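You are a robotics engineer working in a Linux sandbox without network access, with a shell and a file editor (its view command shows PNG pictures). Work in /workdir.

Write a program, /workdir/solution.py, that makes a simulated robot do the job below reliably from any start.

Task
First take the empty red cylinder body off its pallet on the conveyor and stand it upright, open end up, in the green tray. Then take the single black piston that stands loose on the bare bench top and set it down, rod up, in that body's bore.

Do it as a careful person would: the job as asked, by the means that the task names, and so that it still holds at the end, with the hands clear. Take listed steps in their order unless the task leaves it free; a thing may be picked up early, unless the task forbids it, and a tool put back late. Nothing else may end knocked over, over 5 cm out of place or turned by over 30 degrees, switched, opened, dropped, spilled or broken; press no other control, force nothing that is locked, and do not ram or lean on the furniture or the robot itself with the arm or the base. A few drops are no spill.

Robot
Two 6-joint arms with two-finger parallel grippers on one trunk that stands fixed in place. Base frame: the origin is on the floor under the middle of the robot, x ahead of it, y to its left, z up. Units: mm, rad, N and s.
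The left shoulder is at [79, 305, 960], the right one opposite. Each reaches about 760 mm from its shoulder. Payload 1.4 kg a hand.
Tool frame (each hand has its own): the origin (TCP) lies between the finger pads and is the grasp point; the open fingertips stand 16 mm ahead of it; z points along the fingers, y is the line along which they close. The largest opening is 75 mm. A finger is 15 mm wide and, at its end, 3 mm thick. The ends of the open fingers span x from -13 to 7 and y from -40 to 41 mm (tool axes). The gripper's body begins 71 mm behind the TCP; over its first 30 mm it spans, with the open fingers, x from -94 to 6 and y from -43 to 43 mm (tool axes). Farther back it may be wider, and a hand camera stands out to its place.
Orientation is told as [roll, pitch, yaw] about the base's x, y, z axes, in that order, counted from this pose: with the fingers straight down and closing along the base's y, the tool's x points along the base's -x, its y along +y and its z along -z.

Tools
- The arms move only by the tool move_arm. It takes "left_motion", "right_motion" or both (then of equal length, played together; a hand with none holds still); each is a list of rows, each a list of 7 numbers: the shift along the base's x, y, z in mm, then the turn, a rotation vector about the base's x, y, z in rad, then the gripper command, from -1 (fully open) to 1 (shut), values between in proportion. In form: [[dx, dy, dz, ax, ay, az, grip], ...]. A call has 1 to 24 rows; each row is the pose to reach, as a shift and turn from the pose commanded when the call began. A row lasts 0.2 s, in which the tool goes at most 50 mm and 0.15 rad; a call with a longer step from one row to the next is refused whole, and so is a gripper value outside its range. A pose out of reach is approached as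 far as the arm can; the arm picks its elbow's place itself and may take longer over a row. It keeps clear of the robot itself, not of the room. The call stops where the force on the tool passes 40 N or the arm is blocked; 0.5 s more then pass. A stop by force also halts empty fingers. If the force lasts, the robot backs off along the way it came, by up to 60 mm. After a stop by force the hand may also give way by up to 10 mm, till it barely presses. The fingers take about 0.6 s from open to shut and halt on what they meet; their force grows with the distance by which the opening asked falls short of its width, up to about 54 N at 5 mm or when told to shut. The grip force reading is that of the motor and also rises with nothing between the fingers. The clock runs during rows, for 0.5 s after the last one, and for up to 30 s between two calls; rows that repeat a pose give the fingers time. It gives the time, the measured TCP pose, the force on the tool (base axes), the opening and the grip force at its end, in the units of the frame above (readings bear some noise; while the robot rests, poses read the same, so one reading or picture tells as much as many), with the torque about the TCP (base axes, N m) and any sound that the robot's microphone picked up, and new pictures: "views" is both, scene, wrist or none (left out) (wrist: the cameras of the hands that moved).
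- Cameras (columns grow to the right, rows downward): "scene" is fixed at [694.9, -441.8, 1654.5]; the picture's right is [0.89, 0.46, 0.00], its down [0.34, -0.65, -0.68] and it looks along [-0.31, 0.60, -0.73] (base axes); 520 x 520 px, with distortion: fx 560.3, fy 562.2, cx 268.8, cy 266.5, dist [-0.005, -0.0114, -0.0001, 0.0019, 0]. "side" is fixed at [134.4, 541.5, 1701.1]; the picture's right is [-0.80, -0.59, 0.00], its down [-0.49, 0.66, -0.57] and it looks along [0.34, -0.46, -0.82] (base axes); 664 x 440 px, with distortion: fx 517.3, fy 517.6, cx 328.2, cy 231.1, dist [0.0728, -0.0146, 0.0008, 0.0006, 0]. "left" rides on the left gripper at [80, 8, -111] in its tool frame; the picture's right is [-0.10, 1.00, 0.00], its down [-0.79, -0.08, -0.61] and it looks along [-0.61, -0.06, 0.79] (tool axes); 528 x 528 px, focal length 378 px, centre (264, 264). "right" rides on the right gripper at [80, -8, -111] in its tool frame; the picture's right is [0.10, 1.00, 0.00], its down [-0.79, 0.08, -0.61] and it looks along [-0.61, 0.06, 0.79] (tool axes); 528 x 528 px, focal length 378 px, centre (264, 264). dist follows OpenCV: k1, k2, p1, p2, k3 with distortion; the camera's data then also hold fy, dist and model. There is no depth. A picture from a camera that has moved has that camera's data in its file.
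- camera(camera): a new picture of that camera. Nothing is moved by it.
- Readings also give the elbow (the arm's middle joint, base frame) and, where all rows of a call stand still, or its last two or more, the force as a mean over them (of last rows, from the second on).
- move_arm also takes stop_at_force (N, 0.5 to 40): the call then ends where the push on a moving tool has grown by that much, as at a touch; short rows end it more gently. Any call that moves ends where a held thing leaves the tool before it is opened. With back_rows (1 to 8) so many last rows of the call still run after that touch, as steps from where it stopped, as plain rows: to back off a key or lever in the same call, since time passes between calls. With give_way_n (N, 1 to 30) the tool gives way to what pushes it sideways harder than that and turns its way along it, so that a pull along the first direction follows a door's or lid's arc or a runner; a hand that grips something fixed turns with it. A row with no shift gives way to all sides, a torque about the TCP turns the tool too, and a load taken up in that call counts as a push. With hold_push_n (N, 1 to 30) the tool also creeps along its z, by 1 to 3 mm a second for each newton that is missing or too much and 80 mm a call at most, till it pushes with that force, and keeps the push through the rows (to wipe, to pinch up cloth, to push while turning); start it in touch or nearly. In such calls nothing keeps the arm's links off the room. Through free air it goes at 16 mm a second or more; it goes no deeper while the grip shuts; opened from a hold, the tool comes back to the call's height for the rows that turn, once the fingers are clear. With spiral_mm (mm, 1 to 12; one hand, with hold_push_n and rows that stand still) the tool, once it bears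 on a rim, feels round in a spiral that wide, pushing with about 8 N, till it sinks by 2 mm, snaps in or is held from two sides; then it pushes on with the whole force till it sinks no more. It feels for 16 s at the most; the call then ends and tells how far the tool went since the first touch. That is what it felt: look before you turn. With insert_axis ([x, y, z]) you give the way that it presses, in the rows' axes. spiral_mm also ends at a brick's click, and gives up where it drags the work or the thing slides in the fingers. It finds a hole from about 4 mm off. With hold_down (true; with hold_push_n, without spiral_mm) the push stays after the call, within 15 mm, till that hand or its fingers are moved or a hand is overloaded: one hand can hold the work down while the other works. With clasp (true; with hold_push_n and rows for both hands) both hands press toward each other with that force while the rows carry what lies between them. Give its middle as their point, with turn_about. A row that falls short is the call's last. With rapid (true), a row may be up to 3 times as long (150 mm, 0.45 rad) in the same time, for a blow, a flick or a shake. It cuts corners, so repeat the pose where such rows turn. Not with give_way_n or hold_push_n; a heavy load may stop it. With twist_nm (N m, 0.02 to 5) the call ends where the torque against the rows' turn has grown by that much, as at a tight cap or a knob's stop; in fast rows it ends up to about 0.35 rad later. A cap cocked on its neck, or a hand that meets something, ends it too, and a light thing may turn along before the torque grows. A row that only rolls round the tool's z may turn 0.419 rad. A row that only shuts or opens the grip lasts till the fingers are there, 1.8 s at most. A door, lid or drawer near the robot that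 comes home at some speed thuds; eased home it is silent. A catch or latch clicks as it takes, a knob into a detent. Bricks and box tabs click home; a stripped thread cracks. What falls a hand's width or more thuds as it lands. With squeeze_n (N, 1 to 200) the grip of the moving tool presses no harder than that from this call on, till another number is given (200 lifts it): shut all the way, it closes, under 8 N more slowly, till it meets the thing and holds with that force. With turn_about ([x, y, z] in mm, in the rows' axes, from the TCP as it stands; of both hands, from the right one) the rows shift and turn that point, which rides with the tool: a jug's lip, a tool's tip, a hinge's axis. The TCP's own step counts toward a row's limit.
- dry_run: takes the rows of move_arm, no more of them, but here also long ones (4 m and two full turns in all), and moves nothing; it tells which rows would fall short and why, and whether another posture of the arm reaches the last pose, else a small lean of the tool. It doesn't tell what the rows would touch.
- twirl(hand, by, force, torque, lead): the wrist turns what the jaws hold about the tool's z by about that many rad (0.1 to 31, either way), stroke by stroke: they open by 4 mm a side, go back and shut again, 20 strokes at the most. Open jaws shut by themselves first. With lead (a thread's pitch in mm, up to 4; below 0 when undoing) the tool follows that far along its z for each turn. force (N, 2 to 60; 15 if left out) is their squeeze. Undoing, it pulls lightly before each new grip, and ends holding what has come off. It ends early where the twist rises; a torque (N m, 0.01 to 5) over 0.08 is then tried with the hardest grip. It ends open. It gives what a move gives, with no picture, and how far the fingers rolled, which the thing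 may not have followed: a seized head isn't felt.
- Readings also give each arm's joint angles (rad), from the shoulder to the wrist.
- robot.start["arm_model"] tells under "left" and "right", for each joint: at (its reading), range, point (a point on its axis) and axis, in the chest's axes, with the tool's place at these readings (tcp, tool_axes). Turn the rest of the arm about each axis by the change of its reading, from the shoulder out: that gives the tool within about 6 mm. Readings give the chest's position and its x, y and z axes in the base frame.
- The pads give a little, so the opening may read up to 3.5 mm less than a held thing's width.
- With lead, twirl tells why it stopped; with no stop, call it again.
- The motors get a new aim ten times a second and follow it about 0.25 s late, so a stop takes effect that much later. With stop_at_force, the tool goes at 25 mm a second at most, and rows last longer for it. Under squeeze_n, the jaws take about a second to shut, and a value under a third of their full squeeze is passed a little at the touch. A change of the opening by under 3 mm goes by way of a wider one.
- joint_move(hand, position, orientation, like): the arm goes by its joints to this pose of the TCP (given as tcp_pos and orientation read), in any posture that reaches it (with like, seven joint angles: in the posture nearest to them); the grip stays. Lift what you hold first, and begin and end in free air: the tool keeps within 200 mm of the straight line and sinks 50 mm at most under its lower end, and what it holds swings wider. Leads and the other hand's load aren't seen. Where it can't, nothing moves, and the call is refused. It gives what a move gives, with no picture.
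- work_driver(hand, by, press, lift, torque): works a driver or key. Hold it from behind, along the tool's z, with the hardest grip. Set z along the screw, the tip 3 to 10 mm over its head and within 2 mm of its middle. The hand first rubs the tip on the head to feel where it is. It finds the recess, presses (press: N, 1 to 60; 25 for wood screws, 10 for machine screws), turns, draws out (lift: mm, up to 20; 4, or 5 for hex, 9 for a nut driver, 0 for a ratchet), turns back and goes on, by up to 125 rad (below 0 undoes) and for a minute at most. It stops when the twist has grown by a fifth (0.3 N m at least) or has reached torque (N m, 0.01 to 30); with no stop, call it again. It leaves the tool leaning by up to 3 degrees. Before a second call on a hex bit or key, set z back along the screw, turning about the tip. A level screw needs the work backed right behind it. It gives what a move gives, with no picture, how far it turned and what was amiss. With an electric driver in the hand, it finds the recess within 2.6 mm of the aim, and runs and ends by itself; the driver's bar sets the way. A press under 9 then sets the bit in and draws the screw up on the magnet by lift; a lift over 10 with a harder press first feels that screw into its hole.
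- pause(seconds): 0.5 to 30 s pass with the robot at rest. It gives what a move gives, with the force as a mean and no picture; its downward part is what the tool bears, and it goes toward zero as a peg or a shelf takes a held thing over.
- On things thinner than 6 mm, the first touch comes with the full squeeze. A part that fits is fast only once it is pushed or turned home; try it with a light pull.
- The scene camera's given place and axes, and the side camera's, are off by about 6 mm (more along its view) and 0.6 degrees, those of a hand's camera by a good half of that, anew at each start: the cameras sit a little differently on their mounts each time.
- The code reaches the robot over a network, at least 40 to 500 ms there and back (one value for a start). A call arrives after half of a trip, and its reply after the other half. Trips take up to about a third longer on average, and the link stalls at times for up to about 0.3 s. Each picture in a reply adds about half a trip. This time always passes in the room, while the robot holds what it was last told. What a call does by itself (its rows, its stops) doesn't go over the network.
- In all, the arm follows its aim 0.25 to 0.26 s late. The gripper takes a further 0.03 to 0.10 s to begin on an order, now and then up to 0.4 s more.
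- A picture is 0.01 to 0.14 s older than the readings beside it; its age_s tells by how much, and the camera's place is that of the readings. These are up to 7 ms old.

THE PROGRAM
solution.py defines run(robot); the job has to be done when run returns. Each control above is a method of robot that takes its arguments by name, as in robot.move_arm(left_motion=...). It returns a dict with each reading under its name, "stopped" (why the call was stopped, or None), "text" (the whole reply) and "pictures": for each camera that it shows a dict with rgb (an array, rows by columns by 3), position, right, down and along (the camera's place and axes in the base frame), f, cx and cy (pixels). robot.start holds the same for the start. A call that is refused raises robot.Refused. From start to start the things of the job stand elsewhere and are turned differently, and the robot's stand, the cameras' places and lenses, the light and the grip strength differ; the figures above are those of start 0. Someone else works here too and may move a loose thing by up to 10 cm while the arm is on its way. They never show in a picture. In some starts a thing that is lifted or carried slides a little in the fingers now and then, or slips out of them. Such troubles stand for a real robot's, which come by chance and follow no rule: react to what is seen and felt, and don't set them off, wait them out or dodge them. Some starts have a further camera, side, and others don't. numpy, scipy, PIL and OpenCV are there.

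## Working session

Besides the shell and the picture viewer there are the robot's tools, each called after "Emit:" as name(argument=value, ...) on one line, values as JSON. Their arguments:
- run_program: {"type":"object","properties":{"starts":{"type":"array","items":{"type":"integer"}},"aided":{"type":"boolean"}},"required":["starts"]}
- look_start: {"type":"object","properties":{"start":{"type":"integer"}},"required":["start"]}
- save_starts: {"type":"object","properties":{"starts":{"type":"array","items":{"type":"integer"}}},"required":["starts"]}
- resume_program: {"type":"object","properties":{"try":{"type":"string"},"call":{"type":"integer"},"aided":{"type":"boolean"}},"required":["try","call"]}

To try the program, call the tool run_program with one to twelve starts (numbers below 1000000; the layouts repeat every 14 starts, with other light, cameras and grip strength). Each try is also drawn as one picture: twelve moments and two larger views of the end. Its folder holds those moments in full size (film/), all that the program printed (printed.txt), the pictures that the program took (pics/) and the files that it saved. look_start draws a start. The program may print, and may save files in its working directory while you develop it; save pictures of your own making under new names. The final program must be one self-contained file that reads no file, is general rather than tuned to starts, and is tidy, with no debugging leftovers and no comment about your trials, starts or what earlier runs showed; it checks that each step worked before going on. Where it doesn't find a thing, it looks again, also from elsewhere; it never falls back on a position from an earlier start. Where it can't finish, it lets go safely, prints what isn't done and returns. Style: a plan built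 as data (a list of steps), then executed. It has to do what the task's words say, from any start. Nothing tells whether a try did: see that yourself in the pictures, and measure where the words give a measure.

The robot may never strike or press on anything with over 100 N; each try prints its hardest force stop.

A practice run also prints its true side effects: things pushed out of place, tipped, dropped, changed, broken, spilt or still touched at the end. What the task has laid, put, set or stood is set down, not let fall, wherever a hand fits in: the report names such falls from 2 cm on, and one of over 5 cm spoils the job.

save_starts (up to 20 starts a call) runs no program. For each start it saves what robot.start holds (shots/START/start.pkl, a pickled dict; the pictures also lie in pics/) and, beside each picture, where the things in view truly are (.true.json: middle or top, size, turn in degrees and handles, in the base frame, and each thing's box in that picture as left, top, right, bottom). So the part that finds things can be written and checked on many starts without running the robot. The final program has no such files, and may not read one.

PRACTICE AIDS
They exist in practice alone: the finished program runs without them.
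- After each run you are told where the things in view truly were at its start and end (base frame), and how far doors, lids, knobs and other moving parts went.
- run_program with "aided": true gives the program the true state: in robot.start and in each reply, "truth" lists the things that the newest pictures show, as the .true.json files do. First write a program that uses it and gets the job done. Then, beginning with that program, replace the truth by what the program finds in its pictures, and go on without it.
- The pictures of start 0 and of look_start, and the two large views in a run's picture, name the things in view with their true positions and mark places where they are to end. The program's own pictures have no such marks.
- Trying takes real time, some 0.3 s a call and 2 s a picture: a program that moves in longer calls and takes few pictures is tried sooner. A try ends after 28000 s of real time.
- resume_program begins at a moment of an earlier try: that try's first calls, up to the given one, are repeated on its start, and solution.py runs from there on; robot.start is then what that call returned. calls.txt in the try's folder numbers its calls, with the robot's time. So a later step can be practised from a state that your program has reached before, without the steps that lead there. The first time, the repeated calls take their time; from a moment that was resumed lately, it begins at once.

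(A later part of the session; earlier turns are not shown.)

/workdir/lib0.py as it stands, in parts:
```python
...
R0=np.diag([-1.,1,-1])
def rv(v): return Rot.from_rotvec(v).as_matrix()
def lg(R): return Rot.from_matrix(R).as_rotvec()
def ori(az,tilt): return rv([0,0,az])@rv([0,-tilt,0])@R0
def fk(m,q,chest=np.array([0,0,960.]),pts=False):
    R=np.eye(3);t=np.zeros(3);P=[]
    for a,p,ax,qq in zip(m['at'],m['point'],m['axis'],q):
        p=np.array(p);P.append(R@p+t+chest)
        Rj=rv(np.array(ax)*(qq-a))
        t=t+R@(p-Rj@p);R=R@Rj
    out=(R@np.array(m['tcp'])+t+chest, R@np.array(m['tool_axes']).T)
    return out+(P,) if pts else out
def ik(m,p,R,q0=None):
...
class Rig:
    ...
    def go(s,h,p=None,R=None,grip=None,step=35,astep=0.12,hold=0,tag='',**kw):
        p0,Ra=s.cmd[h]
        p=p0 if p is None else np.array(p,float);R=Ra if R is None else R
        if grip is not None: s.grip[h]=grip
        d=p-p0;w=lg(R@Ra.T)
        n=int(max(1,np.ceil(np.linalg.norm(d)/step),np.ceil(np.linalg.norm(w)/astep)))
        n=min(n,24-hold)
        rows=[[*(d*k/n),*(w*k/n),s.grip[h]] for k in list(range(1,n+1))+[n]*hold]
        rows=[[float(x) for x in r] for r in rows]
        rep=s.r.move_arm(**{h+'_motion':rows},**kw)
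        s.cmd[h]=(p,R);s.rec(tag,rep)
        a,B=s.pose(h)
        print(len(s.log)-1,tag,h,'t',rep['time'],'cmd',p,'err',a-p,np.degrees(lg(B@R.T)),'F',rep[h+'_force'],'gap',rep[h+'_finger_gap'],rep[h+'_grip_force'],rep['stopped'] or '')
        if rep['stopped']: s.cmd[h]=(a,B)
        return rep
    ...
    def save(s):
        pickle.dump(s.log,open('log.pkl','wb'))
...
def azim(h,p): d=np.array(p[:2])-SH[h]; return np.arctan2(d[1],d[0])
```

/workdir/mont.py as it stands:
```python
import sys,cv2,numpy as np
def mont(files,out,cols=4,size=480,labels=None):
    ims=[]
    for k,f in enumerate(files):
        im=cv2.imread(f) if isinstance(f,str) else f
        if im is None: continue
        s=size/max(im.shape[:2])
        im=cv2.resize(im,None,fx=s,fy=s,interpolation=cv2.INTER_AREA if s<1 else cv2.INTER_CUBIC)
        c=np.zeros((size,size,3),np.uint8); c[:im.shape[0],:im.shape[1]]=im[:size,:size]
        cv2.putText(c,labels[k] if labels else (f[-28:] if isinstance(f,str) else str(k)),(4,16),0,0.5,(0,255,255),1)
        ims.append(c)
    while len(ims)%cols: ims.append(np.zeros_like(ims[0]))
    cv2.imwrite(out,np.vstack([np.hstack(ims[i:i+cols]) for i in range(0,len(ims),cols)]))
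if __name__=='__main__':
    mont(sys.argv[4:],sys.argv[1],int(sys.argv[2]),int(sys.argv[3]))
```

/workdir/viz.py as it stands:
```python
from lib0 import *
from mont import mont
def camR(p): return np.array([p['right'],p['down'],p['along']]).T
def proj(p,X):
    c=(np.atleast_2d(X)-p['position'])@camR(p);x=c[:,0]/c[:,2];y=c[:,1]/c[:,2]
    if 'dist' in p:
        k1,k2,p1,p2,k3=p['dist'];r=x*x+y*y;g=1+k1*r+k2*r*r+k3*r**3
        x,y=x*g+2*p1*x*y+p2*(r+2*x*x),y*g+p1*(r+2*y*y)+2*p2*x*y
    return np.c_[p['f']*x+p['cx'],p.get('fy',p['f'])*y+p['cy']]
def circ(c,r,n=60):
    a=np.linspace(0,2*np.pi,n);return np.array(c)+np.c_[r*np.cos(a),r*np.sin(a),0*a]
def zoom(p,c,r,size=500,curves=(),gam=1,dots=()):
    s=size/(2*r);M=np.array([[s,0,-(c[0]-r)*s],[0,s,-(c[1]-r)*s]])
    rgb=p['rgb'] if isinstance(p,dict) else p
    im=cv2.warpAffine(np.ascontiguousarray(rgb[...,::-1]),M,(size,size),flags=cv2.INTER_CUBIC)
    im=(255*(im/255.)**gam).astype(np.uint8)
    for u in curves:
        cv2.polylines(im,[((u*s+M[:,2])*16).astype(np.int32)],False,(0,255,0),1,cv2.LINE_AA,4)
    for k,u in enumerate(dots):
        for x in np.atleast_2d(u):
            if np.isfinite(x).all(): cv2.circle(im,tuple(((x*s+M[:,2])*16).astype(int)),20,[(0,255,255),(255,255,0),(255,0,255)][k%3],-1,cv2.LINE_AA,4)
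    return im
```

View /workdir/v/a.png

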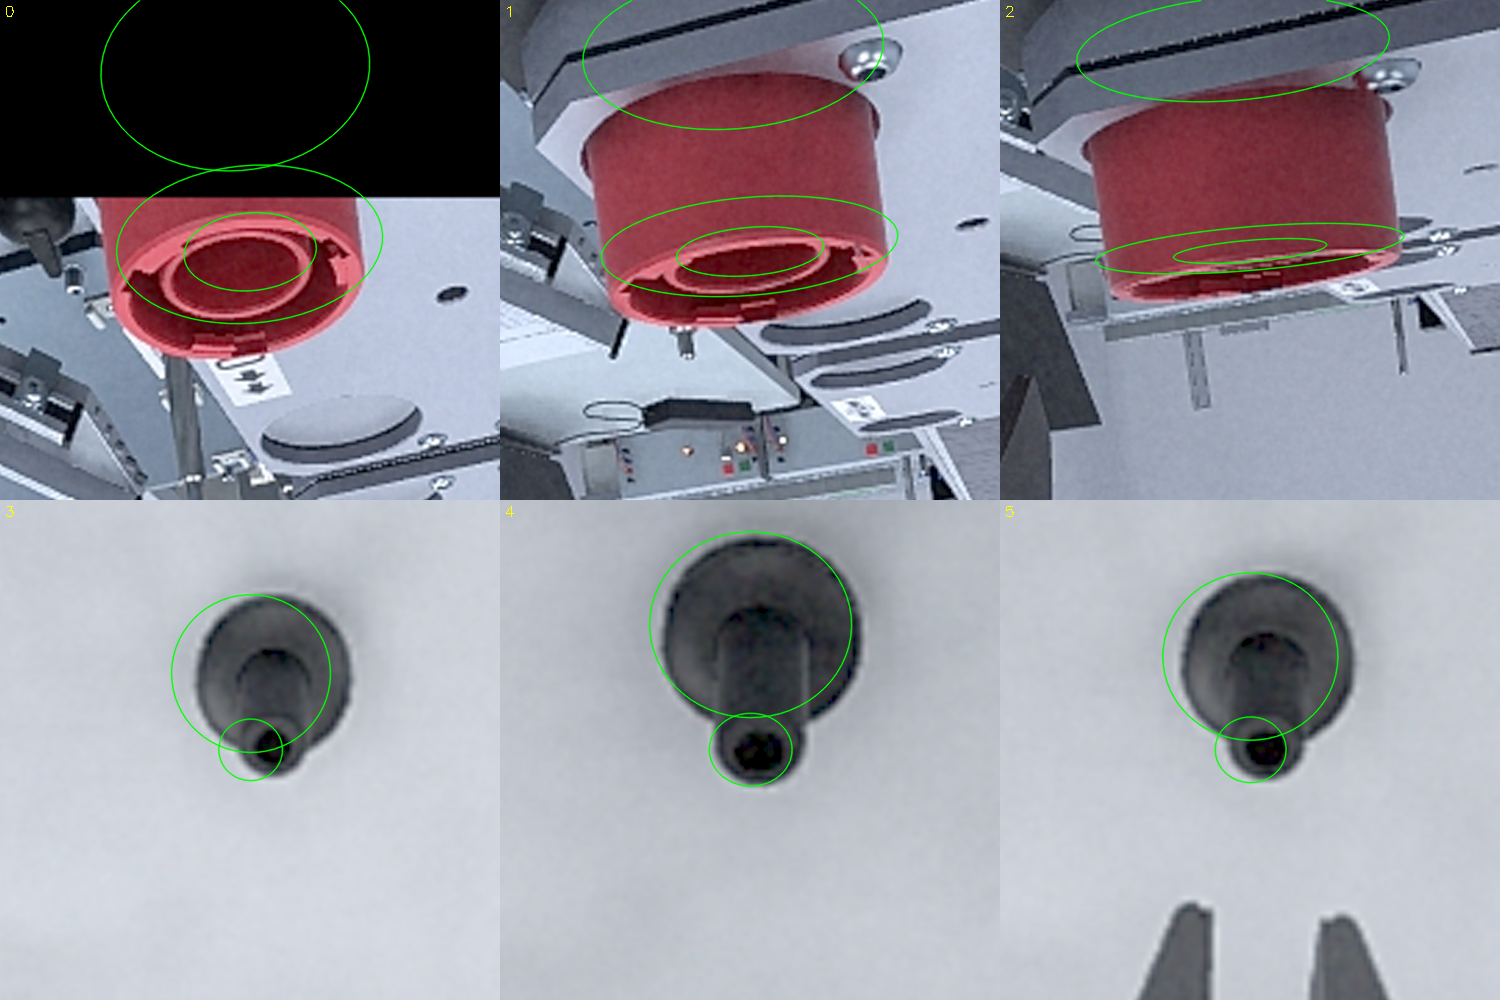

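```bash
cd /workdir && cat > e2.py <<'E'
def run(robot):
    g=Rig(robot);M=robot.start['arm_model']
    try:
        p,R=g.cmd['left']
        g.go('left',[p[0],p[1],1060],ori(0,0.2))
        p,R=g.cmd['right']
        g.go('right',[380,-150,940],ori(0,0),grip=1)
        g.go('left',[380,50,1060],ori(-np.pi/2,np.radians(53)))
        g.go('left',[380,-60,1000])
        g.go('left',[380,-70,930],views='both')
        g.go('left',[380,-70,900],views='both')
        g.go('left',[380,-60,1060])
        g.go('left',[380,300,1060],ori(0,0.4))
        g.go('right',[470,30,860],ori(azim('right',[488,45]),0.4),grip=0.8,views='wrist')
        q,e=ik(M['right'],*g.cmd['right'],g.last['right_joint angles'])
        for j in (0,1,3,4,5,6):
            for d in (0.02,0.022,0.024,0.026,0.02,0.016,0.012,0.008,0.004,0,-0.004,-0.008,-0.02,-0.021,-0.022,0):
                qq=q.copy();qq[j]+=d*(1 if j<4 else 2)
                g.go('right',*fk(M['right'],qq),hold=1,tag=f'j{j}')
    finally: g.save()
E
cat lib0.py e2.py | sed "s/^        print(len(s.log)/        if not tag: print(len(s.log)/" > solution.py
```

```text
(no output)
```

Emit:
run_program(starts=[4], aided=true)

```text
start 4: the program ran to its end; ended at 129 s after 105 calls; force stops 0; side effects: none; picture: runs/003_start4/film.png
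truly, at the start (base frame, mm): wide-bore cylinder body middle [681.0, 218.0, 972.0], turned 10.0 degrees; good tray top [488.0, 45.0, 793.0], turned -170.0 degrees; wide piston middle [474.0, -201.0, 801.0], turned 155.0 degrees; pallet body bore top [681.0, 218.0, 962.0], turned -90.0 degrees; fallen cylinder cap middle [716.0, -212.0, 795.0], turned -70.0 degrees; parts tray middle [488.0, 45.0, 802.0], turned -170.0 degrees; workpiece pallet middle [734.0, 250.0, 947.0], turned -90.0 degrees
truly, at the end (base frame, mm): wide-bore cylinder body middle [681.0, 218.0, 972.0], turned 10.0 degrees; good tray top [488.0, 45.0, 793.0], turned -170.0 degrees; wide piston middle [474.0, -201.0, 801.0], turned 155.0 degrees; pallet body bore top [681.0, 218.0, 962.0], turned -90.0 degrees; parts tray middle [488.0, 45.0, 802.0], turned -170.0 degrees; fallen cylinder cap middle [716.0, -212.0, 795.0], turned -70.0 degrees; workpiece pallet middle [734.0, 250.0, 947.0], turned -90.0 degrees
1  left t 1.7 cmd [ 377.9  407.9 1060. ] err [ 0.4 -1.4 -4.4] [0.11 0.63 0.02] F [-1.1, -1.8, -1.9] gap 74.9 0.0 
2  right t 3.4 cmd [ 380. -150.  940.] err [-1.1 -1.1  2.3] [ 0.69 -0.4   0.17] F [-4.7, -3.4, -1.2] gap 0.0 41.4 
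3  left t 7.1 cmd [ 380.   50. 1060.] err [-2.1  4.1 -1.2] [0.39 0.63 0.66] F [-5.6, 1.7, -2.3] gap 74.9 0.0 
4  left t 8.7 cmd [ 380.  -60. 1000.] err [-1.4  2.9  1.5] [-0.11  0.17 -0.13] F [-7.6, 5.3, -3.1] gap 74.9 0.0 
5  left t 10.0 cmd [380. -70. 930.] err [2.7 1.2 7.4] [-0.69 -0.57 -0.32] F [4.2, -1.5, 2.2] gap 74.9 0.1 
6  left t 11.2 cmd [380. -70. 900.] err [2.5 1.4 5.4] [-0.52 -0.34 -0.24] F [1.8, -0.3, 2.5] gap 74.9 0.1 
7  left t 13.2 cmd [ 380.  -60. 1060.] err [-0.7 -0.9 -4. ] [ 0.17  0.38 -0.11] F [-3.3, 1.1, -3.1] gap 74.9 0.0 
8  left t 16.7 cmd [ 380.  300. 1060.] err [-0.3 -1.3 -0.8] [-0.16 -0.17 -0.35] F [-3.3, -0.3, -4.2] gap 74.9 0.0 
9  right t 19.0 cmd [470.  30. 860.] err [ 2.3 -1.6  3.8] [ 0.41 -0.18 -0.57] F [4.7, 3.1, 2.2] gap 8.0 0.0
```

```bash
cd /workdir && cat > a2.py <<'E'
from viz import *
L=pickle.load(open('runs/003_start4/log.pkl','rb'));M=L[0]['rep']['arm_model']
def pose(r,h): return np.array(r[h+'_tcp_pos']),Rot.from_euler('xyz',r[h+'_orientation']).as_matrix()@R0
ims=[]
for k in (5,6):
    r=L[k]['rep'];p=r['pictures']['left'];t,R=pose(r,'right')
    X=np.array([[-13,0,0],[-13,0,16],[7,0,16],[7,0,0],[-13,0,0]])@R.T+t
    ims.append(zoom(p,proj(p,t)[0],70,600,curves=[proj(p,X)],gam=.5))
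ims.append(zoom(L[9]['rep']['pictures']['right'],(264,264),264,600))
mont(ims,'v/a.png',3,560)
np.set_printoptions(precision=1)
q0=None
for e in L[9:]:
    r=e['rep'];qc,_=ik(M['right'],*e['cmd']['right'],r['right_joint angles']);qm,_=ik(M['right'],*pose(r,'right'),r['right_joint angles'])
    if q0 is None: q0=qc;p0=pose(r,'right')[0]
    i=[0,1,3,4,5,6]
    print(e['tag'],round((1000*(qc-q0)).sum()),1000*(qm-q0)[i],pose(r,'right')[0]-p0)
E
python3 a2.py
```

```text
 0 [-6.1 -6.6 -1.7  1.3 -1.9  4.9] [0. 0. 0.]
j0 20 [16.8 -5.5 -3.   3.5 -1.1  2.1] [-7.7  9.  -0.3]
j0 22 [17.1 -5.3 -3.2  3.6 -3.8  0.5] [-8.   9.4 -0.3]
j0 24 [17.3 -6.1 -1.8  2.9 -3.7  0.7] [-8.2  9.4 -0.3]
j0 26 [20.7 -6.2 -2.   3.2 -2.8  2.9] [-9.3 10.7 -0.2]
j0 20 [18.3 -6.7 -0.4  2.1 -3.7  0.6] [-8.6  9.7 -0.4]
j0 16 [17.9 -6.1  2.1  3.  -1.9  0.3] [-9.   8.7 -1.5]
j0 12 [14.9 -6.   2.7  2.3 -1.9  0.3] [-8.   7.5 -1.7]
j0 8 [12.8 -6.8  4.9  0.9 -1.5  1.1] [-7.4  6.5 -1.9]
j0 4 [ 7.7 -7.4  5.9 -0.4 -1.2  2. ] [-5.6  4.5 -1.8]
j0 0 [ 4.1 -5.9  3.6  1.2 -1.8  0.5] [-4.4  3.1 -2. ]
j0 -4 [-0.3 -6.5  4.3  1.1 -1.6  1. ] [-3.   1.2 -1.9]
j0 -8 [-3.8 -4.6  1.7  1.9 -1.8  0.6] [-1.6  0.  -2.1]
j0 -20 [-15.9  -5.6   3.1   1.5  -1.8   0.5] [ 2.2 -5.1 -2. ]
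j0 -21 [-16.2  -5.5   3.    1.5  -1.9   0.2] [ 2.3 -5.2 -2. ]
j0 -22 [-17.5  -5.    2.4   1.5  -1.6   0.9] [ 2.8 -5.7 -2.1]
j0 0 [-6.2 -7.2  5.6 -1.4 -1.1  2.1] [-0.8 -1.  -1.8]
j1 20 [-3.2  0.8  4.  -2.9 -1.5  1.1] [-1.8  0.2 -5.3]
j1 22 [-3.   0.7  9.1 -5.8 -1.4  1.4] [-2.4 -0.1 -6.6]
j1 24 [-3.1  8.7  9.7 -4.4 -1.5  1.2] [ -3.4  -1.  -10.9]
j1 26 [-3.   9.1  9.4 -4.5 -1.4  1.4] [ -3.4  -0.9 -11. ]
j1 20 [-1.9 10.8  4.4  2.8 -1.4  1.5] [ -4.2  -0.8 -10.7]
j1 16 [-1.6 10.2  4.4 -1.6 -1.3  1.7] [ -3.4   0.  -10.2]
j1 12 [-1.5 11.1  3.3 -0.4 -1.3  1.8] [ -3.5   0.  -10.4]
j1 8 [-1.9  8.6  2.6 -2.1 -1.4  1.4] [-2.7  0.4 -8.8]
j1 4 [-1.7  9.   3.3 -1.3 -1.3  1.6] [-3.1  0.2 -9.3]
j1 0 [-1.  10.7 -0.4  2.8  0.9  2.2] [-3.2  0.1 -9.2]
j1 -4 [-1.9  6.3  7.9 -7.2 -1.4  1.4] [-2.7  0.4 -9. ]
j1 -8 [-1.8  5.1  9.6 -7.8 -1.4  1.5] [-2.9  0.3 -8.9]
j1 -20 [-1.5 -3.  -1.2  3.2 -0.2  1.8] [-2.   1.  -2.1]
j1 -21 [-1.3 -2.7 -2.   3.8 -0.2  2. ] [-2.   1.1 -2. ]
j1 -22 [-1.3 -2.8 -2.3  4.1 -0.2  2. ] [-2.   1.1 -1.9]
j1 0 [-1.4 -3.9  6.3 -2.4 -1.2  1.9] [-2.6  0.8 -3.6]
j3 20 [-0.8 -2.6 18.9 -3.2  0.6  1.5] [-5.2 -1.3 -8. ]
j3 22 [-0.3 -4.6 29.9 -9.3  1.2  2.9] [ -6.4  -2.  -10. ]
j3 24 [-1.6 -2.1 21.9  5.1 -1.3  1.7] [-7.4 -3.2 -9.6]
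j3 26 [-1.8 -2.4 22.5  4.9 -1.4  1.5] [-7.4 -3.3 -9.6]
j3 20 [-2.9 -1.5 15.6  8.8 -1.8  0.5] [-6.4 -3.2 -8.2]
j3 16 [-1.1 -2.  15.3  1.7  0.5  1.2] [-5.3 -1.6 -7.5]
j3 12 [-2.3 -3.5 10.9  3.6 -1.2  1.9] [-4.4 -1.3 -5.5]
j3 8 [-0.1 -2.9  7.   4.9  0.9  2.2] [-4.4 -0.2 -4.7]
j3 4 [-0.3 -1.2 -3.1  6.3  0.8  2. ] [-2.6  1.1 -2.6]
j3 0 [-0.3 -1.7 -1.7  3.4  0.8  1.9] [-2.3  1.3 -2.6]
j3 -4 [ 0.  -3.5 -8.4  1.8  1.   2.3] [-0.6  2.9  0.4]
j3 -8 [ 0.1 -2.9 -2.9 -4.1  1.   2.4] [-0.7  2.9 -1.2]
j3 -20 [ -0.   -2.3 -14.4   2.6   0.6   1.3] [0.4 3.7 1.6]
j3 -21 [ -0.2  -1.9 -15.4   3.3   0.5   1.2] [0.5 3.7 1.7]
j3 -22 [ -0.2  -1.3 -26.    7.2   0.5   1.1] [1.9 4.8 4.4]
j3 0 [ 0.8 -3.  -6.2  2.2  2.9  2. ] [-1.2  2.5 -0.5]
j4 40 [-1.3 -0.8 -4.  45.8  0.8  2. ] [-9.5 -5.1 -4.4]
j4 44 [-0.5 -1.7 -2.5 43.2  1.1  2.7] [-9.5 -4.6 -4.3]
j4 48 [-0.1 -1.5 -2.7 45.3  0.5  1.2] [-10.   -4.7  -4.4]
j4 52 [-0.4 -0.2  2.1 53.1  0.4  1. ] [-12.5  -6.9  -6.8]
j4 40 [-0.4  0.3 -0.5 46.2 -1.6  0.9] [-10.9  -5.2  -6. ]
j4 32 [ 1.  -1.5  0.7 42.8  0.9  2.2] [-10.6  -4.5  -5.3]
j4 24 [-1.2 -0.8  1.6 22.2 -1.2  2.1] [-6.5 -2.2 -5. ]
j4 16 [ 0.3 -2.5  3.6 14.9  0.7  1.6] [-5.7 -1.  -4.4]
j4 8 [ 0.9 -1.1  2.   9.1  0.9  2.2] [-4.6  0.3 -4.3]
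j4 0 [ 1.  -0.2 -2.   8.3  1.   2.3] [-3.7  1.1 -3.5]
j4 -8 [ 0.9 -0.8 -5.4  1.2  0.5  1.2] [-1.6  2.7 -1.8]
j4 -16 [  1.1  -1.3  -4.4 -11.4   1.    2.3] [ 0.5  4.5 -1.2]
j4 -40 [  0.3  -1.7  -2.5 -35.8  -1.3   1.6] [ 4.7  7.8 -0.1]
j4 -42 [  0.3  -1.7  -2.5 -35.8  -1.3   1.6] [ 4.7  7.8 -0.1]
j4 -44 [  0.   -1.2  -3.4 -35.4  -0.6   3.1] [ 4.9  7.7 -0.1]
j4 0 [ 0.1 -2.  -2.2 -5.8 -1.   2.3] [-0.8  3.2 -1.8]
j5 40 [ 0.8  0.2 -5.8  2.6 35.9  2.1] [ 1.8 -2.1 -2.2]
j5 44 [ 0.5  0.2 -5.7  2.5 37.7  1.8] [ 2.1 -2.5 -2.2]
j5 48 [ 0.1 -1.1 -2.4  0.6 40.6  1.4] [ 2.3 -3.2 -2.4]
j5 52 [-0.  -0.9 -3.6  1.5 43.6  1.3] [ 2.7 -3.6 -2.2]
j5 40 [ 1.9 -2.1  2.6 -5.4 44.3  3. ] [ 2.2 -2.8 -3.1]
j5 32 [ 0.5 -2.   2.3 -0.3 35.8  1.8] [ 0.9 -3.  -3.4]
j5 24 [ 0.3 -1.7  4.6 -4.8 28.7  1.6] [ 0.6 -1.9 -4. ]
j5 16 [ 0.3 -2.   3.8 -1.8 21.7  1.6] [-0.5 -1.3 -3.8]
j5 8 [ 1.4 -2.8  5.9 -3.1 20.1  2.6] [-1.2 -0.7 -4. ]
j5 0 [ 1.2 -1.6  6.7 -6.1  5.2  0.6] [-2.3  1.3 -4.7]
j5 -8 [-0.3 -1.8  5.3  0.6 -5.9  0.1] [-3.9  1.4 -4.5]
j5 -16 [ 1.1 -1.6  4.5  1.1 -6.8  0.5] [-4.4  2.1 -4.4]
j5 -40 [ -0.   -1.    4.5   0.5 -34.5   1.3] [-6.9  5.3 -4.6]
j5 -42 [  0.2  -1.9   4.9  -1.1 -34.4   1.5] [-6.7  5.6 -4.2]
j5 -44 [  1.7  -1.7   4.3  -0.6 -36.6   1. ] [-7.4  6.5 -4.1]
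j5 0 [ 0.1  0.2  0.5  3.4 -5.2 -0.4] [-3.6  1.7 -4.2]
j6 40 [ 1.1 -2.3  3.1  0.8 -3.8 33.7] [-4.6  3.2 -3.6]
j6 44 [ 0.8 -0.  -1.1  4.8 -2.3 35.2] [-4.4  2.9 -3.7]
j6 48 [ 1.1 -2.   2.5  0.9 -1.  47.5] [-4.6  3.4 -3.6]
j6 52 [ 1.1 -2.   2.5  0.9 -1.  47.5] [-4.6  3.4 -3.6]
j6 40 [-0.2 -2.   2.6  0.9 -1.5 46.3] [-4.2  2.9 -3.6]
j6 32 [ 2.1 -1.7  6.7 -3.4  0.6 41.9] [-4.7  3.3 -4.8]
j6 24 [ -0.1  -1.5   8.3 -10.   -3.1  27.9] [-3.1  3.1 -5. ]
j6 16 [ 1.1  0.1  4.7 -0.9  0.  26.3] [-4.2  2.3 -5.2]
j6 8 [ 1.9  0.4  3.7 -0.1  0.9 14.1] [-4.   2.1 -5.1]
j6 0 [ 1.8 -1.7  7.4 -3.8  0.9 14. ] [-3.9  2.1 -5. ]
j6 -8 [ 2.3 -1.2  6.2 -3.   0.7  1.6] [-3.7  2.  -4.9]
j6 -16 [ 0.5 -1.3  7.5 -4.2 -0.8 -1.9] [-3.2  1.3 -5.2]
j6 -40 [  0.4  -1.3   6.9  -3.7  -0.9 -30.6] [-2.3  0.3 -5. ]
j6 -42 [ -0.1  -1.6   7.3  -3.9  -1.  -31. ] [-2.2  0.1 -5. ]
j6 -44 [ -0.1  -1.6   7.3  -3.9  -1.  -31. ] [-2.2  0.1 -5. ]
j6 0 [ 1.5 -0.8  5.8 -3.   1.6 -1. ] [-3.2  1.5 -5. ]
```

View /workdir/v/a.png

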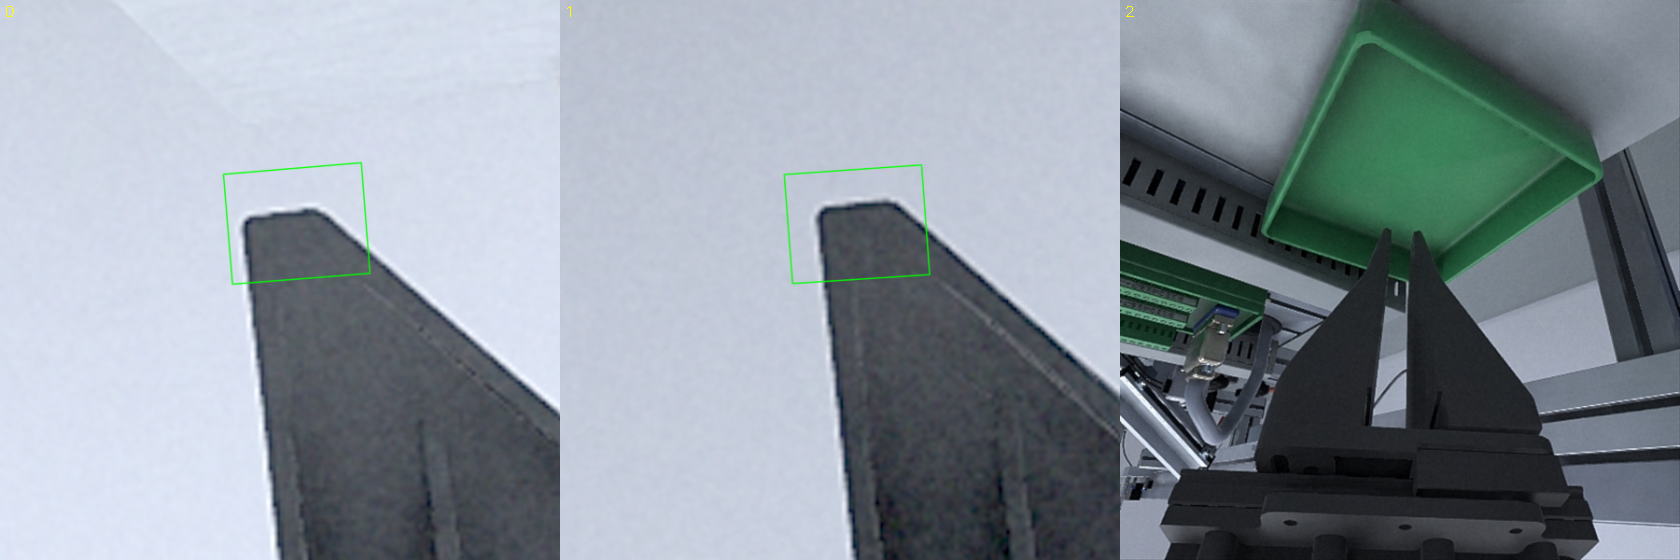

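```bash
cd /workdir && cat > a2.py <<'E'
from viz import *
L=pickle.load(open('runs/003_start4/log.pkl','rb'));M=L[0]['rep']['arm_model']
def pose(r,h): return np.array(r[h+'_tcp_pos']),Rot.from_euler('xyz',r[h+'_orientation']).as_matrix()@R0
np.set_printoptions(precision=1)
q0=None
for e in L[9:58]:
    r=e['rep'];qc,_=ik(M['right'],*e['cmd']['right'],r['right_joint angles']);qm=np.array(r['right_joint angles'])
    if q0 is None: q0=qc;p0=pose(r,'right')[0];print(q0*1000)
    i=[0,1,3,4,5,6]
    f=fk(M['right'],qm)
    print(e['tag'],round((1000*(qc-q0)).sum()),np.round(1000*(qm-q0.round(3))[i]).astype(int),f[0]-pose(r,'right')[0],np.round(1000*lg(f[1]@pose(r,'right')[1].T)).astype(int))
E
python3 a2.py
```

```text
[ 677.7  876.4    0.  1055.6  809.5 1570.6   -0.7]
 0 [-6 -7  0  1  0  6] [-0.1 -0.3 -0.2] [-2 -1 -1]
j0 20 [17 -7 -2  3  0  3] [0.  0.  0.6] [ 0 -2 -1]
j0 22 [17 -5 -2  3 -4  1] [-0.2 -0.1 -0.4] [0 0 0]
j0 24 [17 -5 -2  3 -4  1] [ 0.  -0.1 -0.4] [0 0 0]
j0 26 [20 -5 -2  3 -4  1] [ 0.1 -0.2 -0.5] [0 0 2]
j0 20 [18 -5 -2  3 -4  1] [ 0.1  0.  -0.3] [0 0 0]
j0 16 [18 -7  3  3 -2  1] [-0.2  0.   0.3] [0 0 0]
j0 12 [15 -5  3  3 -2  1] [-0.3 -0.1 -0.5] [-1  1  0]
j0 8 [13 -5  3  3 -2  1] [-0.2  0.1 -0.3] [-1  1  1]
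j0 4 [ 8 -5  3  3 -2  1] [-0.4  0.1 -0.4] [-2  2  2]
j0 0 [ 4 -5  3  3 -2  1] [-0.3 -0.2 -0.2] [-1  1  0]
j0 -4 [-1 -5  3  3 -2  1] [ 0.  -0.3 -0.3] [-1  1  0]
j0 -8 [-4 -5  3  1 -2  1] [-0. -0. -0.] [0 0 0]
j0 -20 [-17  -5   3   1  -2   1] [ 0.4 -0.3 -0.1] [ 0  0 -1]
j0 -21 [-17  -5   3   1  -2   1] [ 0.3 -0.2 -0.1] [ 0  0 -1]
j0 -22 [-18  -5   3   1  -2   1] [ 0.1 -0.1 -0. ] [0 0 0]
j0 0 [-6 -5  3 -1 -2  3] [ 0.1  0.5 -0.2] [1 0 0]
j1 20 [-4  2  5 -3 -2  1] [-0.1 -0.4 -0.8] [-1  1  0]
j1 22 [-3  2  9 -6 -2  1] [-0.1  0.1 -0.5] [0 0 1]
j1 24 [-3 11  5 -1  0  3] [0.3 0.1 0.2] [-1  0 -2]
j1 26 [-3 11  5 -1  0  3] [0.3 0.  0.3] [-1  0 -2]
j1 20 [-3 11  5  3  0  3] [ 0.3 -0.7 -0.2] [-1  0 -3]
j1 16 [-3 11  5 -1 -2  3] [ 0.  -0.6 -0.5] [ 0  2 -2]
j1 12 [-3 11  3 -1 -2  3] [ 0.6 -0.3  0.3] [ 1 -1 -2]
j1 8 [-3  9  2 -1  0  3] [ 0.4 -0.6  0. ] [-1  0 -3]
j1 4 [-3 11  2  1  0  3] [ 0.2 -0.9 -0.6] [-3  1 -3]
j1 0 [-1 11  2  1  0  3] [-0.3  0.1 -0.7] [0 1 0]
j1 -4 [-3  7  7 -6 -2  3] [ 0.2 -0.3 -0. ] [ 0  1 -2]
j1 -8 [-3  7  7 -4 -2  3] [ 0.  -0.5 -0.2] [-1  2 -2]
j1 -20 [-3 -3  2  3 -2  3] [-0.3 -0.8 -0.8] [ 0  3 -2]
j1 -21 [-3 -3  2  3 -2  3] [-0.3 -0.9 -0.9] [ 0  3 -2]
j1 -22 [-3 -3  0  3 -2  3] [ 0.1 -0.6 -0.4] [ 1  1 -2]
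j1 0 [-3 -3  7 -3 -2  3] [ 0.3 -0.5 -0.5] [ 0  1 -2]
j3 20 [-1 -3 23 -6  0  3] [-0.4 -0.2 -0.8] [ 0  1 -1]
j3 22 [-1 -3 28 -8  0  3] [ 0.1 -0.  -0.2] [0 1 0]
j3 24 [-3 -3 26  3 -2  3] [-0.  -0.7 -0.5] [ 0  1 -2]
j3 26 [-3 -3 26  3 -2  3] [-0.  -0.6 -0.5] [ 0  1 -2]
j3 20 [-3 -3 19  8  0  3] [-0.3 -0.5 -0.1] [-1  0 -3]
j3 16 [-1 -3 17  1  0  3] [-0.3  0.1  0.2] [ 1  0 -1]
j3 12 [-3 -3 12  4 -2  1] [-0.2 -0.4 -0.5] [-1  1  1]
j3 8 [-1 -3  7  6  0  3] [ 0.  -0.3  0.1] [ 0  1 -1]
j3 4 [-1 -2 -2  6  0  3] [ 0.  -0.2  0.2] [ 1  0 -1]
j3 0 [-1 -2 -2  4  0  3] [ 0.1 -0.1  0.3] [ 1  0 -1]
j3 -4 [ -1  -2 -11   4   0   3] [ 0.3 -0.2  0.1] [ 0  1 -1]
j3 -8 [-1 -2 -4 -3  0  3] [ 0.2 -0.3 -0.1] [ 0  1 -1]
j3 -20 [ -1  -2 -14   3   0   3] [ 0.1 -0.3 -0.2] [ 0  1 -2]
j3 -21 [ -1  -2 -16   3   0   3] [0.4 0.  0.4] [ 1 -1 -2]
j3 -22 [ -1  -2 -25   6   0   3] [ 0.3 -0.1  0.3] [ 1 -1 -2]
j3 0 [ 1 -2 -7  4  2  3] [-0.4  0.1 -0.3] [0 2 0]
```

```bash
cd /workdir && cat > e3.py <<'E'
def run(robot):
    g=Rig(robot);M=robot.start['arm_model']
    try:
        P=np.array([450,-120,880.])
        g.go('right',P+[0,0,30],ori(azim('right',P),0.1),grip=0.8)
        g.go('right',P)
        for k in range(8): g.go('right',hold=1,tag='still')
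        for k in range(10):
            g.go('right',P+[0,0,30],hold=0,tag='up')
            g.go('right',P,step=8,hold=1,tag='down')
        for k in range(6):
            g.go('right',P+[0,0,30],hold=0,tag='up')
            g.go('right',P,step=2,hold=1,tag='slow')
        for k in range(15): g.go('right',P-[0,0,k+1],tag='z1')
        for k in range(8): g.go('right',P-[0,0,15+3*k+3],tag='z3')
        P=g.cmd['right'][0];a=azim('right',P);u=np.array([np.cos(a),np.sin(a),0])
        for k in list(range(1,9))+list(range(7,-4,-1)): g.go('right',P+u*k,tag='r1')
    finally: g.save()
E
cat lib0.py e3.py | sed "s/^        print(len(s.log)/        if not tag: print(len(s.log)/" > solution.py
cat > a3.py <<'E'
from viz import *
import sys
L=pickle.load(open(sys.argv[1]+'/log.pkl','rb'));M=L[0]['rep']['arm_model']
def pose(r,h): return np.array(r[h+'_tcp_pos']),Rot.from_euler('xyz',r[h+'_orientation']).as_matrix()@R0
np.set_printoptions(precision=1)
P=np.array([450,-120,880.]);A=rv([0,0,azim('right',P)])
for e in L[2:]:
    if e['tag']=='up': continue
    r=e['rep'];qc,_=ik(M['right'],*e['cmd']['right'],r['right_joint angles']);qm=np.array(r['right_joint angles'])
    i=[0,1,3,4,5,6]
    print(e['tag'],(e['cmd']['right'][0]-P)@A,(pose(r,'right')[0]-P)@A,np.round(1000*(qm-qc)[i]).astype(int))
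E
```

```text
(no output)
```

Emit:
run_program(starts=[2], aided=true)

```text
start 2: the program ran to its end; ended at 92 s after 84 calls; force stops 0; side effects: none; picture: runs/004_start2/film.png
truly, at the start (base frame, mm): wide-bore cylinder body middle [681.0, 118.0, 972.0], turned 10.0 degrees; good tray top [417.0, -106.0, 793.0], turned 19.0 degrees; wide piston middle [469.0, -215.0, 801.0], turned 33.0 degrees; pallet body bore top [681.0, 118.0, 962.0], turned -90.0 degrees; parts tray middle [417.0, -106.0, 802.0], turned 19.0 degrees; fallen cylinder cap middle [716.0, -312.0, 795.0], turned -70.0 degrees
truly, at the end (base frame, mm): wide-bore cylinder body middle [681.0, 118.0, 972.0], turned 10.0 degrees; good tray top [417.0, -106.0, 793.0], turned 19.0 degrees; wide piston middle [469.0, -215.0, 801.0], turned 33.0 degrees; pallet body bore top [681.0, 118.0, 962.0], turned -90.0 degrees; parts tray middle [417.0, -106.0, 802.0], turned 19.0 degrees; fallen cylinder cap middle [716.0, -312.0, 795.0], turned -70.0 degrees; workpiece pallet middle [734.0, 150.0, 947.0], turned -90.0 degrees
1  right t 1.8 cmd [ 450. -120.  910.] err [0.1 0.3 2.1] [ 0.4  -0.19 -0.34] F [-9.7, -5.3, -2.7] gap 8.1 0.0 
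2  right t 2.5 cmd [ 450. -120.  880.] err [1.3 0.7 4.9] [ 0.5  -0.4  -0.34] F [6.2, 2.7, 2.7] gap 8.1 0.2
```

```bash
cd /workdir && python3 a3.py runs/004_start2
```

```text
 [0. 0. 0.] [1.5 0.1 4.9] [-1 -7 -8  5 -4  3]
still [0. 0. 0.] [1.2 0.3 4.1] [-1 -7 -5  3 -4  3]
still [0. 0. 0.] [1.2 0.3 4. ] [-1 -7 -5  3 -4  3]
still [0. 0. 0.] [1.2 0.3 4. ] [-1 -7 -5  3 -4  3]
still [0. 0. 0.] [1.2 0.3 3.9] [-1 -7 -5  3 -4  3]
still [0. 0. 0.] [1.2 0.3 3.9] [-1 -7 -5  3 -4  3]
still [0. 0. 0.] [1.  0.3 3.8] [-1 -7 -5  3 -4  3]
still [0. 0. 0.] [1.  0.3 3.8] [-1 -7 -5  3 -4  3]
still [0. 0. 0.] [1.  0.3 3.7] [-1 -7 -5  3 -4  3]
down [0. 0. 0.] [0.3 0.5 3.4] [-1 -7 -3  5 -4  3]
down [0. 0. 0.] [2.1 0.1 5.8] [ -1  -7 -13   8  -4   2]
down [0. 0. 0.] [0.7 0.5 5.5] [  1  -7 -10  12  -4   2]
down [0. 0. 0.] [0.9 0.8 4.3] [ 1 -5 -8  6 -4  3]
down [0. 0. 0.] [1.3 0.5 4.9] [ -1  -5 -10   8  -4   2]
down [0. 0. 0.] [1.3 0.5 4.8] [ -1  -5 -12   8  -4   2]
down [0. 0. 0.] [0.8 0.4 3.9] [-1 -5 -6  6 -4  2]
down [0. 0. 0.] [0.7 0.9 4.6] [  1  -5 -10  10  -4   3]
down [0. 0. 0.] [1.7 0.9 4.9] [  1  -5 -12   8  -4   3]
down [0. 0. 0.] [1.9 0.7 6.5] [  1  -5 -19  13  -4   2]
slow [0. 0. 0.] [1.  0.8 4. ] [  1  -5 -10   8  -4   2]
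slow [0. 0. 0.] [1.  1.  3.1] [ 1 -5 -6  5 -4  3]
slow [0. 0. 0.] [0.1 1.  3.4] [ 1 -5 -6  8 -4  2]
slow [0. 0. 0.] [1.7 1.1 5.3] [  1  -3 -15  12  -4   2]
slow [0. 0. 0.] [0.9 1.1 5.2] [  1  -3 -15  13  -4   2]
slow [0. 0. 0.] [1.4 0.6 4.1] [  1  -3 -12   8  -4   2]
z1 [ 0.  0. -1.] [1.7 1.  3.7] [  1  -3 -13  10  -4   3]
z1 [ 0.  0. -2.] [0.4 0.7 1.2] [ 1 -4 -5  6 -4  2]
z1 [ 0.  0. -3.] [0.4 0.8 1.1] [ 1 -5 -8 10 -4  3]
z1 [ 0.  0. -4.] [0.9 1.  0.2] [ 1 -5 -8  6 -4  2]
z1 [ 0.  0. -5.] [ 0.7  1.7 -1.1] [ 3 -6 -6  5 -4  3]
z1 [ 0.  0. -6.] [ 0.2  0.8 -2.9] [ 1 -7 -2  4 -4  2]
z1 [ 0.  0. -7.] [ 0.2  1.1 -2.9] [ 3 -7 -4  9 -4  3]
z1 [ 0.  0. -8.] [ 0.8  0.8 -3.1] [ 1 -8 -7  9 -4  3]
z1 [ 0.  0. -9.] [ 1.2  1.3 -3.8] [ 3 -9 -8  7 -4  3]
z1 [  0.   0. -10.] [ 1.1  1.4 -3.8] [  3  -9 -11  11  -4   3]
z1 [  0.   0. -11.] [ 1.6  0.9 -4.5] [  1  -8 -12   9  -4   3]
z1 [  0.   0. -12.] [ 1.6  0.9 -4.5] [  1  -9 -14  13  -4   3]
z1 [  0.   0. -13.] [ 1.5  1.1 -6.3] [  1  -9 -10  10  -4   3]
z1 [  0.   0. -14.] [ 1.3  0.9 -8. ] [  1 -10  -8   7  -4   3]
z1 [  0.   0. -15.] [ 1.   0.7 -8.7] [  1 -11  -5   7  -4   3]
z3 [  0.   0. -18.] [  1.6   1.3 -11.5] [ 3 -8 -9 10 -4  3]
z3 [  0.   0. -21.] [  1.7   1.2 -14.6] [  1 -11  -9   9  -4   3]
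z3 [  0.   0. -24.] [  1.5   1.2 -17.3] [  3 -13  -8   8  -4   3]
z3 [  0.   0. -27.] [  1.8   1.1 -21. ] [ 3 -9 -8  6 -4  3]
z3 [  0.   0. -30.] [  2.2   1.3 -23.2] [  3 -11 -11   9  -4   3]
z3 [  0.   0. -33.] [  0.9   1.1 -26.9] [  1 -12  -4   7  -4   3]
z3 [  0.   0. -36.] [  2.    1.  -29.7] [  1  -9 -11  10  -4   3]
z3 [  0.   0. -39.] [  1.2   0.8 -33.8] [  1 -10  -3   3  -4   3]
r1 [  1.   0. -39.] [  1.1   1.  -34.4] [  1 -12   4   0  -4   3]
r1 [  2.   0. -39.] [  1.9   0.9 -36.2] [ 1 -9  5 -1 -2  3]
r1 [  3.  -0. -39.] [  3.1   0.8 -36.3] [  1 -11   6  -2  -2   3]
r1 [  4.  -0. -39.] [  3.9   1.  -36.5] [  1 -10   7  -5  -2   3]
r1 [  5.  -0. -39.] [  5.2   0.9 -36.5] [  1 -10   7  -4  -2   3]
r1 [  6.   0. -39.] [  6.3   1.  -36.7] [  1 -10   5  -4  -2   3]
r1 [  7.  -0. -39.] [  6.6   0.9 -36.6] [  1 -12  11  -6  -2   3]
r1 [  8.  -0. -39.] [  8.1   0.9 -35.6] [ 1 -9  3  0 -2  3]
r1 [  7.  -0. -39.] [  8.2   0.8 -35.6] [ 1 -7 -5  3 -2  3]
r1 [  6.   0. -39.] [  8.2   0.8 -35.5] [  1  -3 -13   7  -2   3]
r1 [  5.  -0. -39.] [  7.9   0.9 -35.9] [  1   2 -18  10  -2   3]
r1 [  4.  -0. -39.] [  5.   1. -39.] [  1   6 -12   6  -2   3]
r1 [  3.  -0. -39.] [  4.1   0.7 -40.1] [  1  10 -15   8  -2   3]
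r1 [  2.   0. -39.] [  1.5   0.9 -42.4] [ 1 15 -9  8 -2  3]
r1 [  1.   0. -39.] [ -0.    0.9 -43.6] [  1  17 -10   9  -2   3]
r1 [  0.   0. -39.] [ -1.7   0.2 -44.3] [-1 16 -7  7 -2  2]
r1 [ -1.  -0. -39.] [ -2.1   0.4 -44.4] [  1  18 -11   9  -2   3]
r1 [ -2.  -0. -39.] [ -2.5   0.9 -44.2] [  3  22 -15  10  -2   3]
r1 [ -3.   0. -39.] [ -4.2   0.9 -44.2] [  1  19 -10   8  -2   3]
```

Emit:
save_starts(starts=[20,21,22,23,24,25,26,27,28,29,30,31,32,33,34,35,36,37,38,39])

```text
shots/20: start.pkl, pics/000_scene.true.json, pics/000_right.true.json, pics/000_left.true.json, pics/000_side.true.json
shots/21: start.pkl, pics/000_scene.true.json, pics/000_right.true.json, pics/000_left.true.json, pics/000_side.true.json
shots/22: start.pkl, pics/000_scene.true.json, pics/000_right.true.json, pics/000_left.true.json, pics/000_side.true.json
shots/23: start.pkl, pics/000_scene.true.json, pics/000_right.true.json, pics/000_left.true.json, pics/000_side.true.json
shots/24: start.pkl, pics/000_scene.true.json, pics/000_right.true.json, pics/000_left.true.json, pics/000_side.true.json
shots/25: start.pkl, pics/000_scene.true.json, pics/000_right.true.json, pics/000_left.true.json, pics/000_side.true.json
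shots/26: start.pkl, pics/000_scene.true.json, pics/000_right.true.json, pics/000_left.true.json, pics/000_side.true.json
shots/27: start.pkl, pics/000_scene.true.json, pics/000_right.true.json, pics/000_left.true.json, pics/000_side.true.json
shots/28: start.pkl, pics/000_scene.true.json, pics/000_right.true.json, pics/000_left.true.json, pics/000_side.true.json
shots/29: start.pkl, pics/000_scene.true.json, pics/000_right.true.json, pics/000_left.true.json, pics/000_side.true.json
shots/30: start.pkl, pics/000_scene.true.json, pics/000_right.true.json, pics/000_left.true.json, pics/000_side.true.json
shots/31: start.pkl, pics/000_scene.true.json, pics/000_right.true.json, pics/000_left.true.json, pics/000_side.true.json
shots/32: start.pkl, pics/000_scene.true.json, pics/000_right.true.json, pics/000_left.true.json, pics/000_side.true.json
shots/33: start.pkl, pics/000_scene.true.json, pics/000_right.true.json, pics/000_left.true.json, pics/000_side.true.json
shots/34: start.pkl, pics/000_scene.true.json, pics/000_right.true.json, pics/000_left.true.json, pics/000_side.true.json
shots/35: start.pkl, pics/000_scene.true.json, pics/000_right.true.json, pics/000_left.true.json, pics/000_side.true.json
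shots/36: start.pkl, pics/000_scene.true.json, pics/000_right.true.json, pics/000_left.true.json, pics/000_side.true.json
shots/37: start.pkl, pics/000_scene.true.json, pics/000_right.true.json, pics/000_left.true.json, pics/000_side.true.json
shots/38: start.pkl, pics/000_scene.true.json, pics/000_right.true.json, pics/000_left.true.json, pics/000_side.true.json
shots/39: start.pkl, pics/000_scene.true.json, pics/000_right.true.json, pics/000_left.true.json, pics/000_side.true.json
```

Emit:
save_starts(starts=[40,41,42,43,44,45,46,47,48,49,50,51,52,53,54,55,56,57,58,59])

```text
shots/40: start.pkl, pics/000_scene.true.json, pics/000_right.true.json, pics/000_left.true.json, pics/000_side.true.json
shots/41: start.pkl, pics/000_scene.true.json, pics/000_right.true.json, pics/000_left.true.json, pics/000_side.true.json
shots/42: start.pkl, pics/000_scene.true.json, pics/000_right.true.json, pics/000_left.true.json, pics/000_side.true.json
shots/43: start.pkl, pics/000_scene.true.json, pics/000_right.true.json, pics/000_left.true.json, pics/000_side.true.json
shots/44: start.pkl, pics/000_scene.true.json, pics/000_right.true.json, pics/000_left.true.json, pics/000_side.true.json
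shots/45: start.pkl, pics/000_scene.true.json, pics/000_right.true.json, pics/000_left.true.json, pics/000_side.true.json
shots/46: start.pkl, pics/000_scene.true.json, pics/000_right.true.json, pics/000_left.true.json, pics/000_side.true.json
shots/47: start.pkl, pics/000_scene.true.json, pics/000_right.true.json, pics/000_left.true.json, pics/000_side.true.json
shots/48: start.pkl, pics/000_scene.true.json, pics/000_right.true.json, pics/000_left.true.json, pics/000_side.true.json
shots/49: start.pkl, pics/000_scene.true.json, pics/000_right.true.json, pics/000_left.true.json, pics/000_side.true.json
shots/50: start.pkl, pics/000_scene.true.json, pics/000_right.true.json, pics/000_left.true.json, pics/000_side.true.json
shots/51: start.pkl, pics/000_scene.true.json, pics/000_right.true.json, pics/000_left.true.json, pics/000_side.true.json
shots/52: start.pkl, pics/000_scene.true.json, pics/000_right.true.json, pics/000_left.true.json, pics/000_side.true.json
shots/53: start.pkl, pics/000_scene.true.json, pics/000_right.true.json, pics/000_left.true.json, pics/000_side.true.json
shots/54: start.pkl, pics/000_scene.true.json, pics/000_right.true.json, pics/000_left.true.json, pics/000_side.true.json
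shots/55: start.pkl, pics/000_scene.true.json, pics/000_right.true.json, pics/000_left.true.json, pics/000_side.true.json
shots/56: start.pkl, pics/000_scene.true.json, pics/000_right.true.json, pics/000_left.true.json, pics/000_side.true.json
shots/57: start.pkl, pics/000_scene.true.json, pics/000_right.true.json, pics/000_left.true.json, pics/000_side.true.json
shots/58: start.pkl, pics/000_scene.true.json, pics/000_right.true.json, pics/000_left.true.json, pics/000_side.true.json
shots/59: start.pkl, pics/000_scene.true.json, pics/000_right.true.json, pics/000_left.true.json, pics/000_side.true.json
```

```bash
cd /workdir && cat > a4.py <<'E'
from viz import *
ims=[]
for i in (1,2,5,9):
    s=pickle.load(open(f'shots/{i}/start.pkl','rb'))
    for h in('left','right'):
        im=s['pictures'][h]['rgb'][150:400,50:480,::-1]
        ims.append(cv2.resize((255*(im/255.)**.6).astype(np.uint8),None,fx=1.6,fy=1.6,interpolation=cv2.INTER_CUBIC))
cv2.imwrite('v/a.png',np.vstack([np.hstack(ims[i:i+2]) for i in range(0,8,2)]))
E
python3 a4.py; df -h /workdir | tail -1
```

```text
/dev/vda        252G  1.8G   80G   3% /
```

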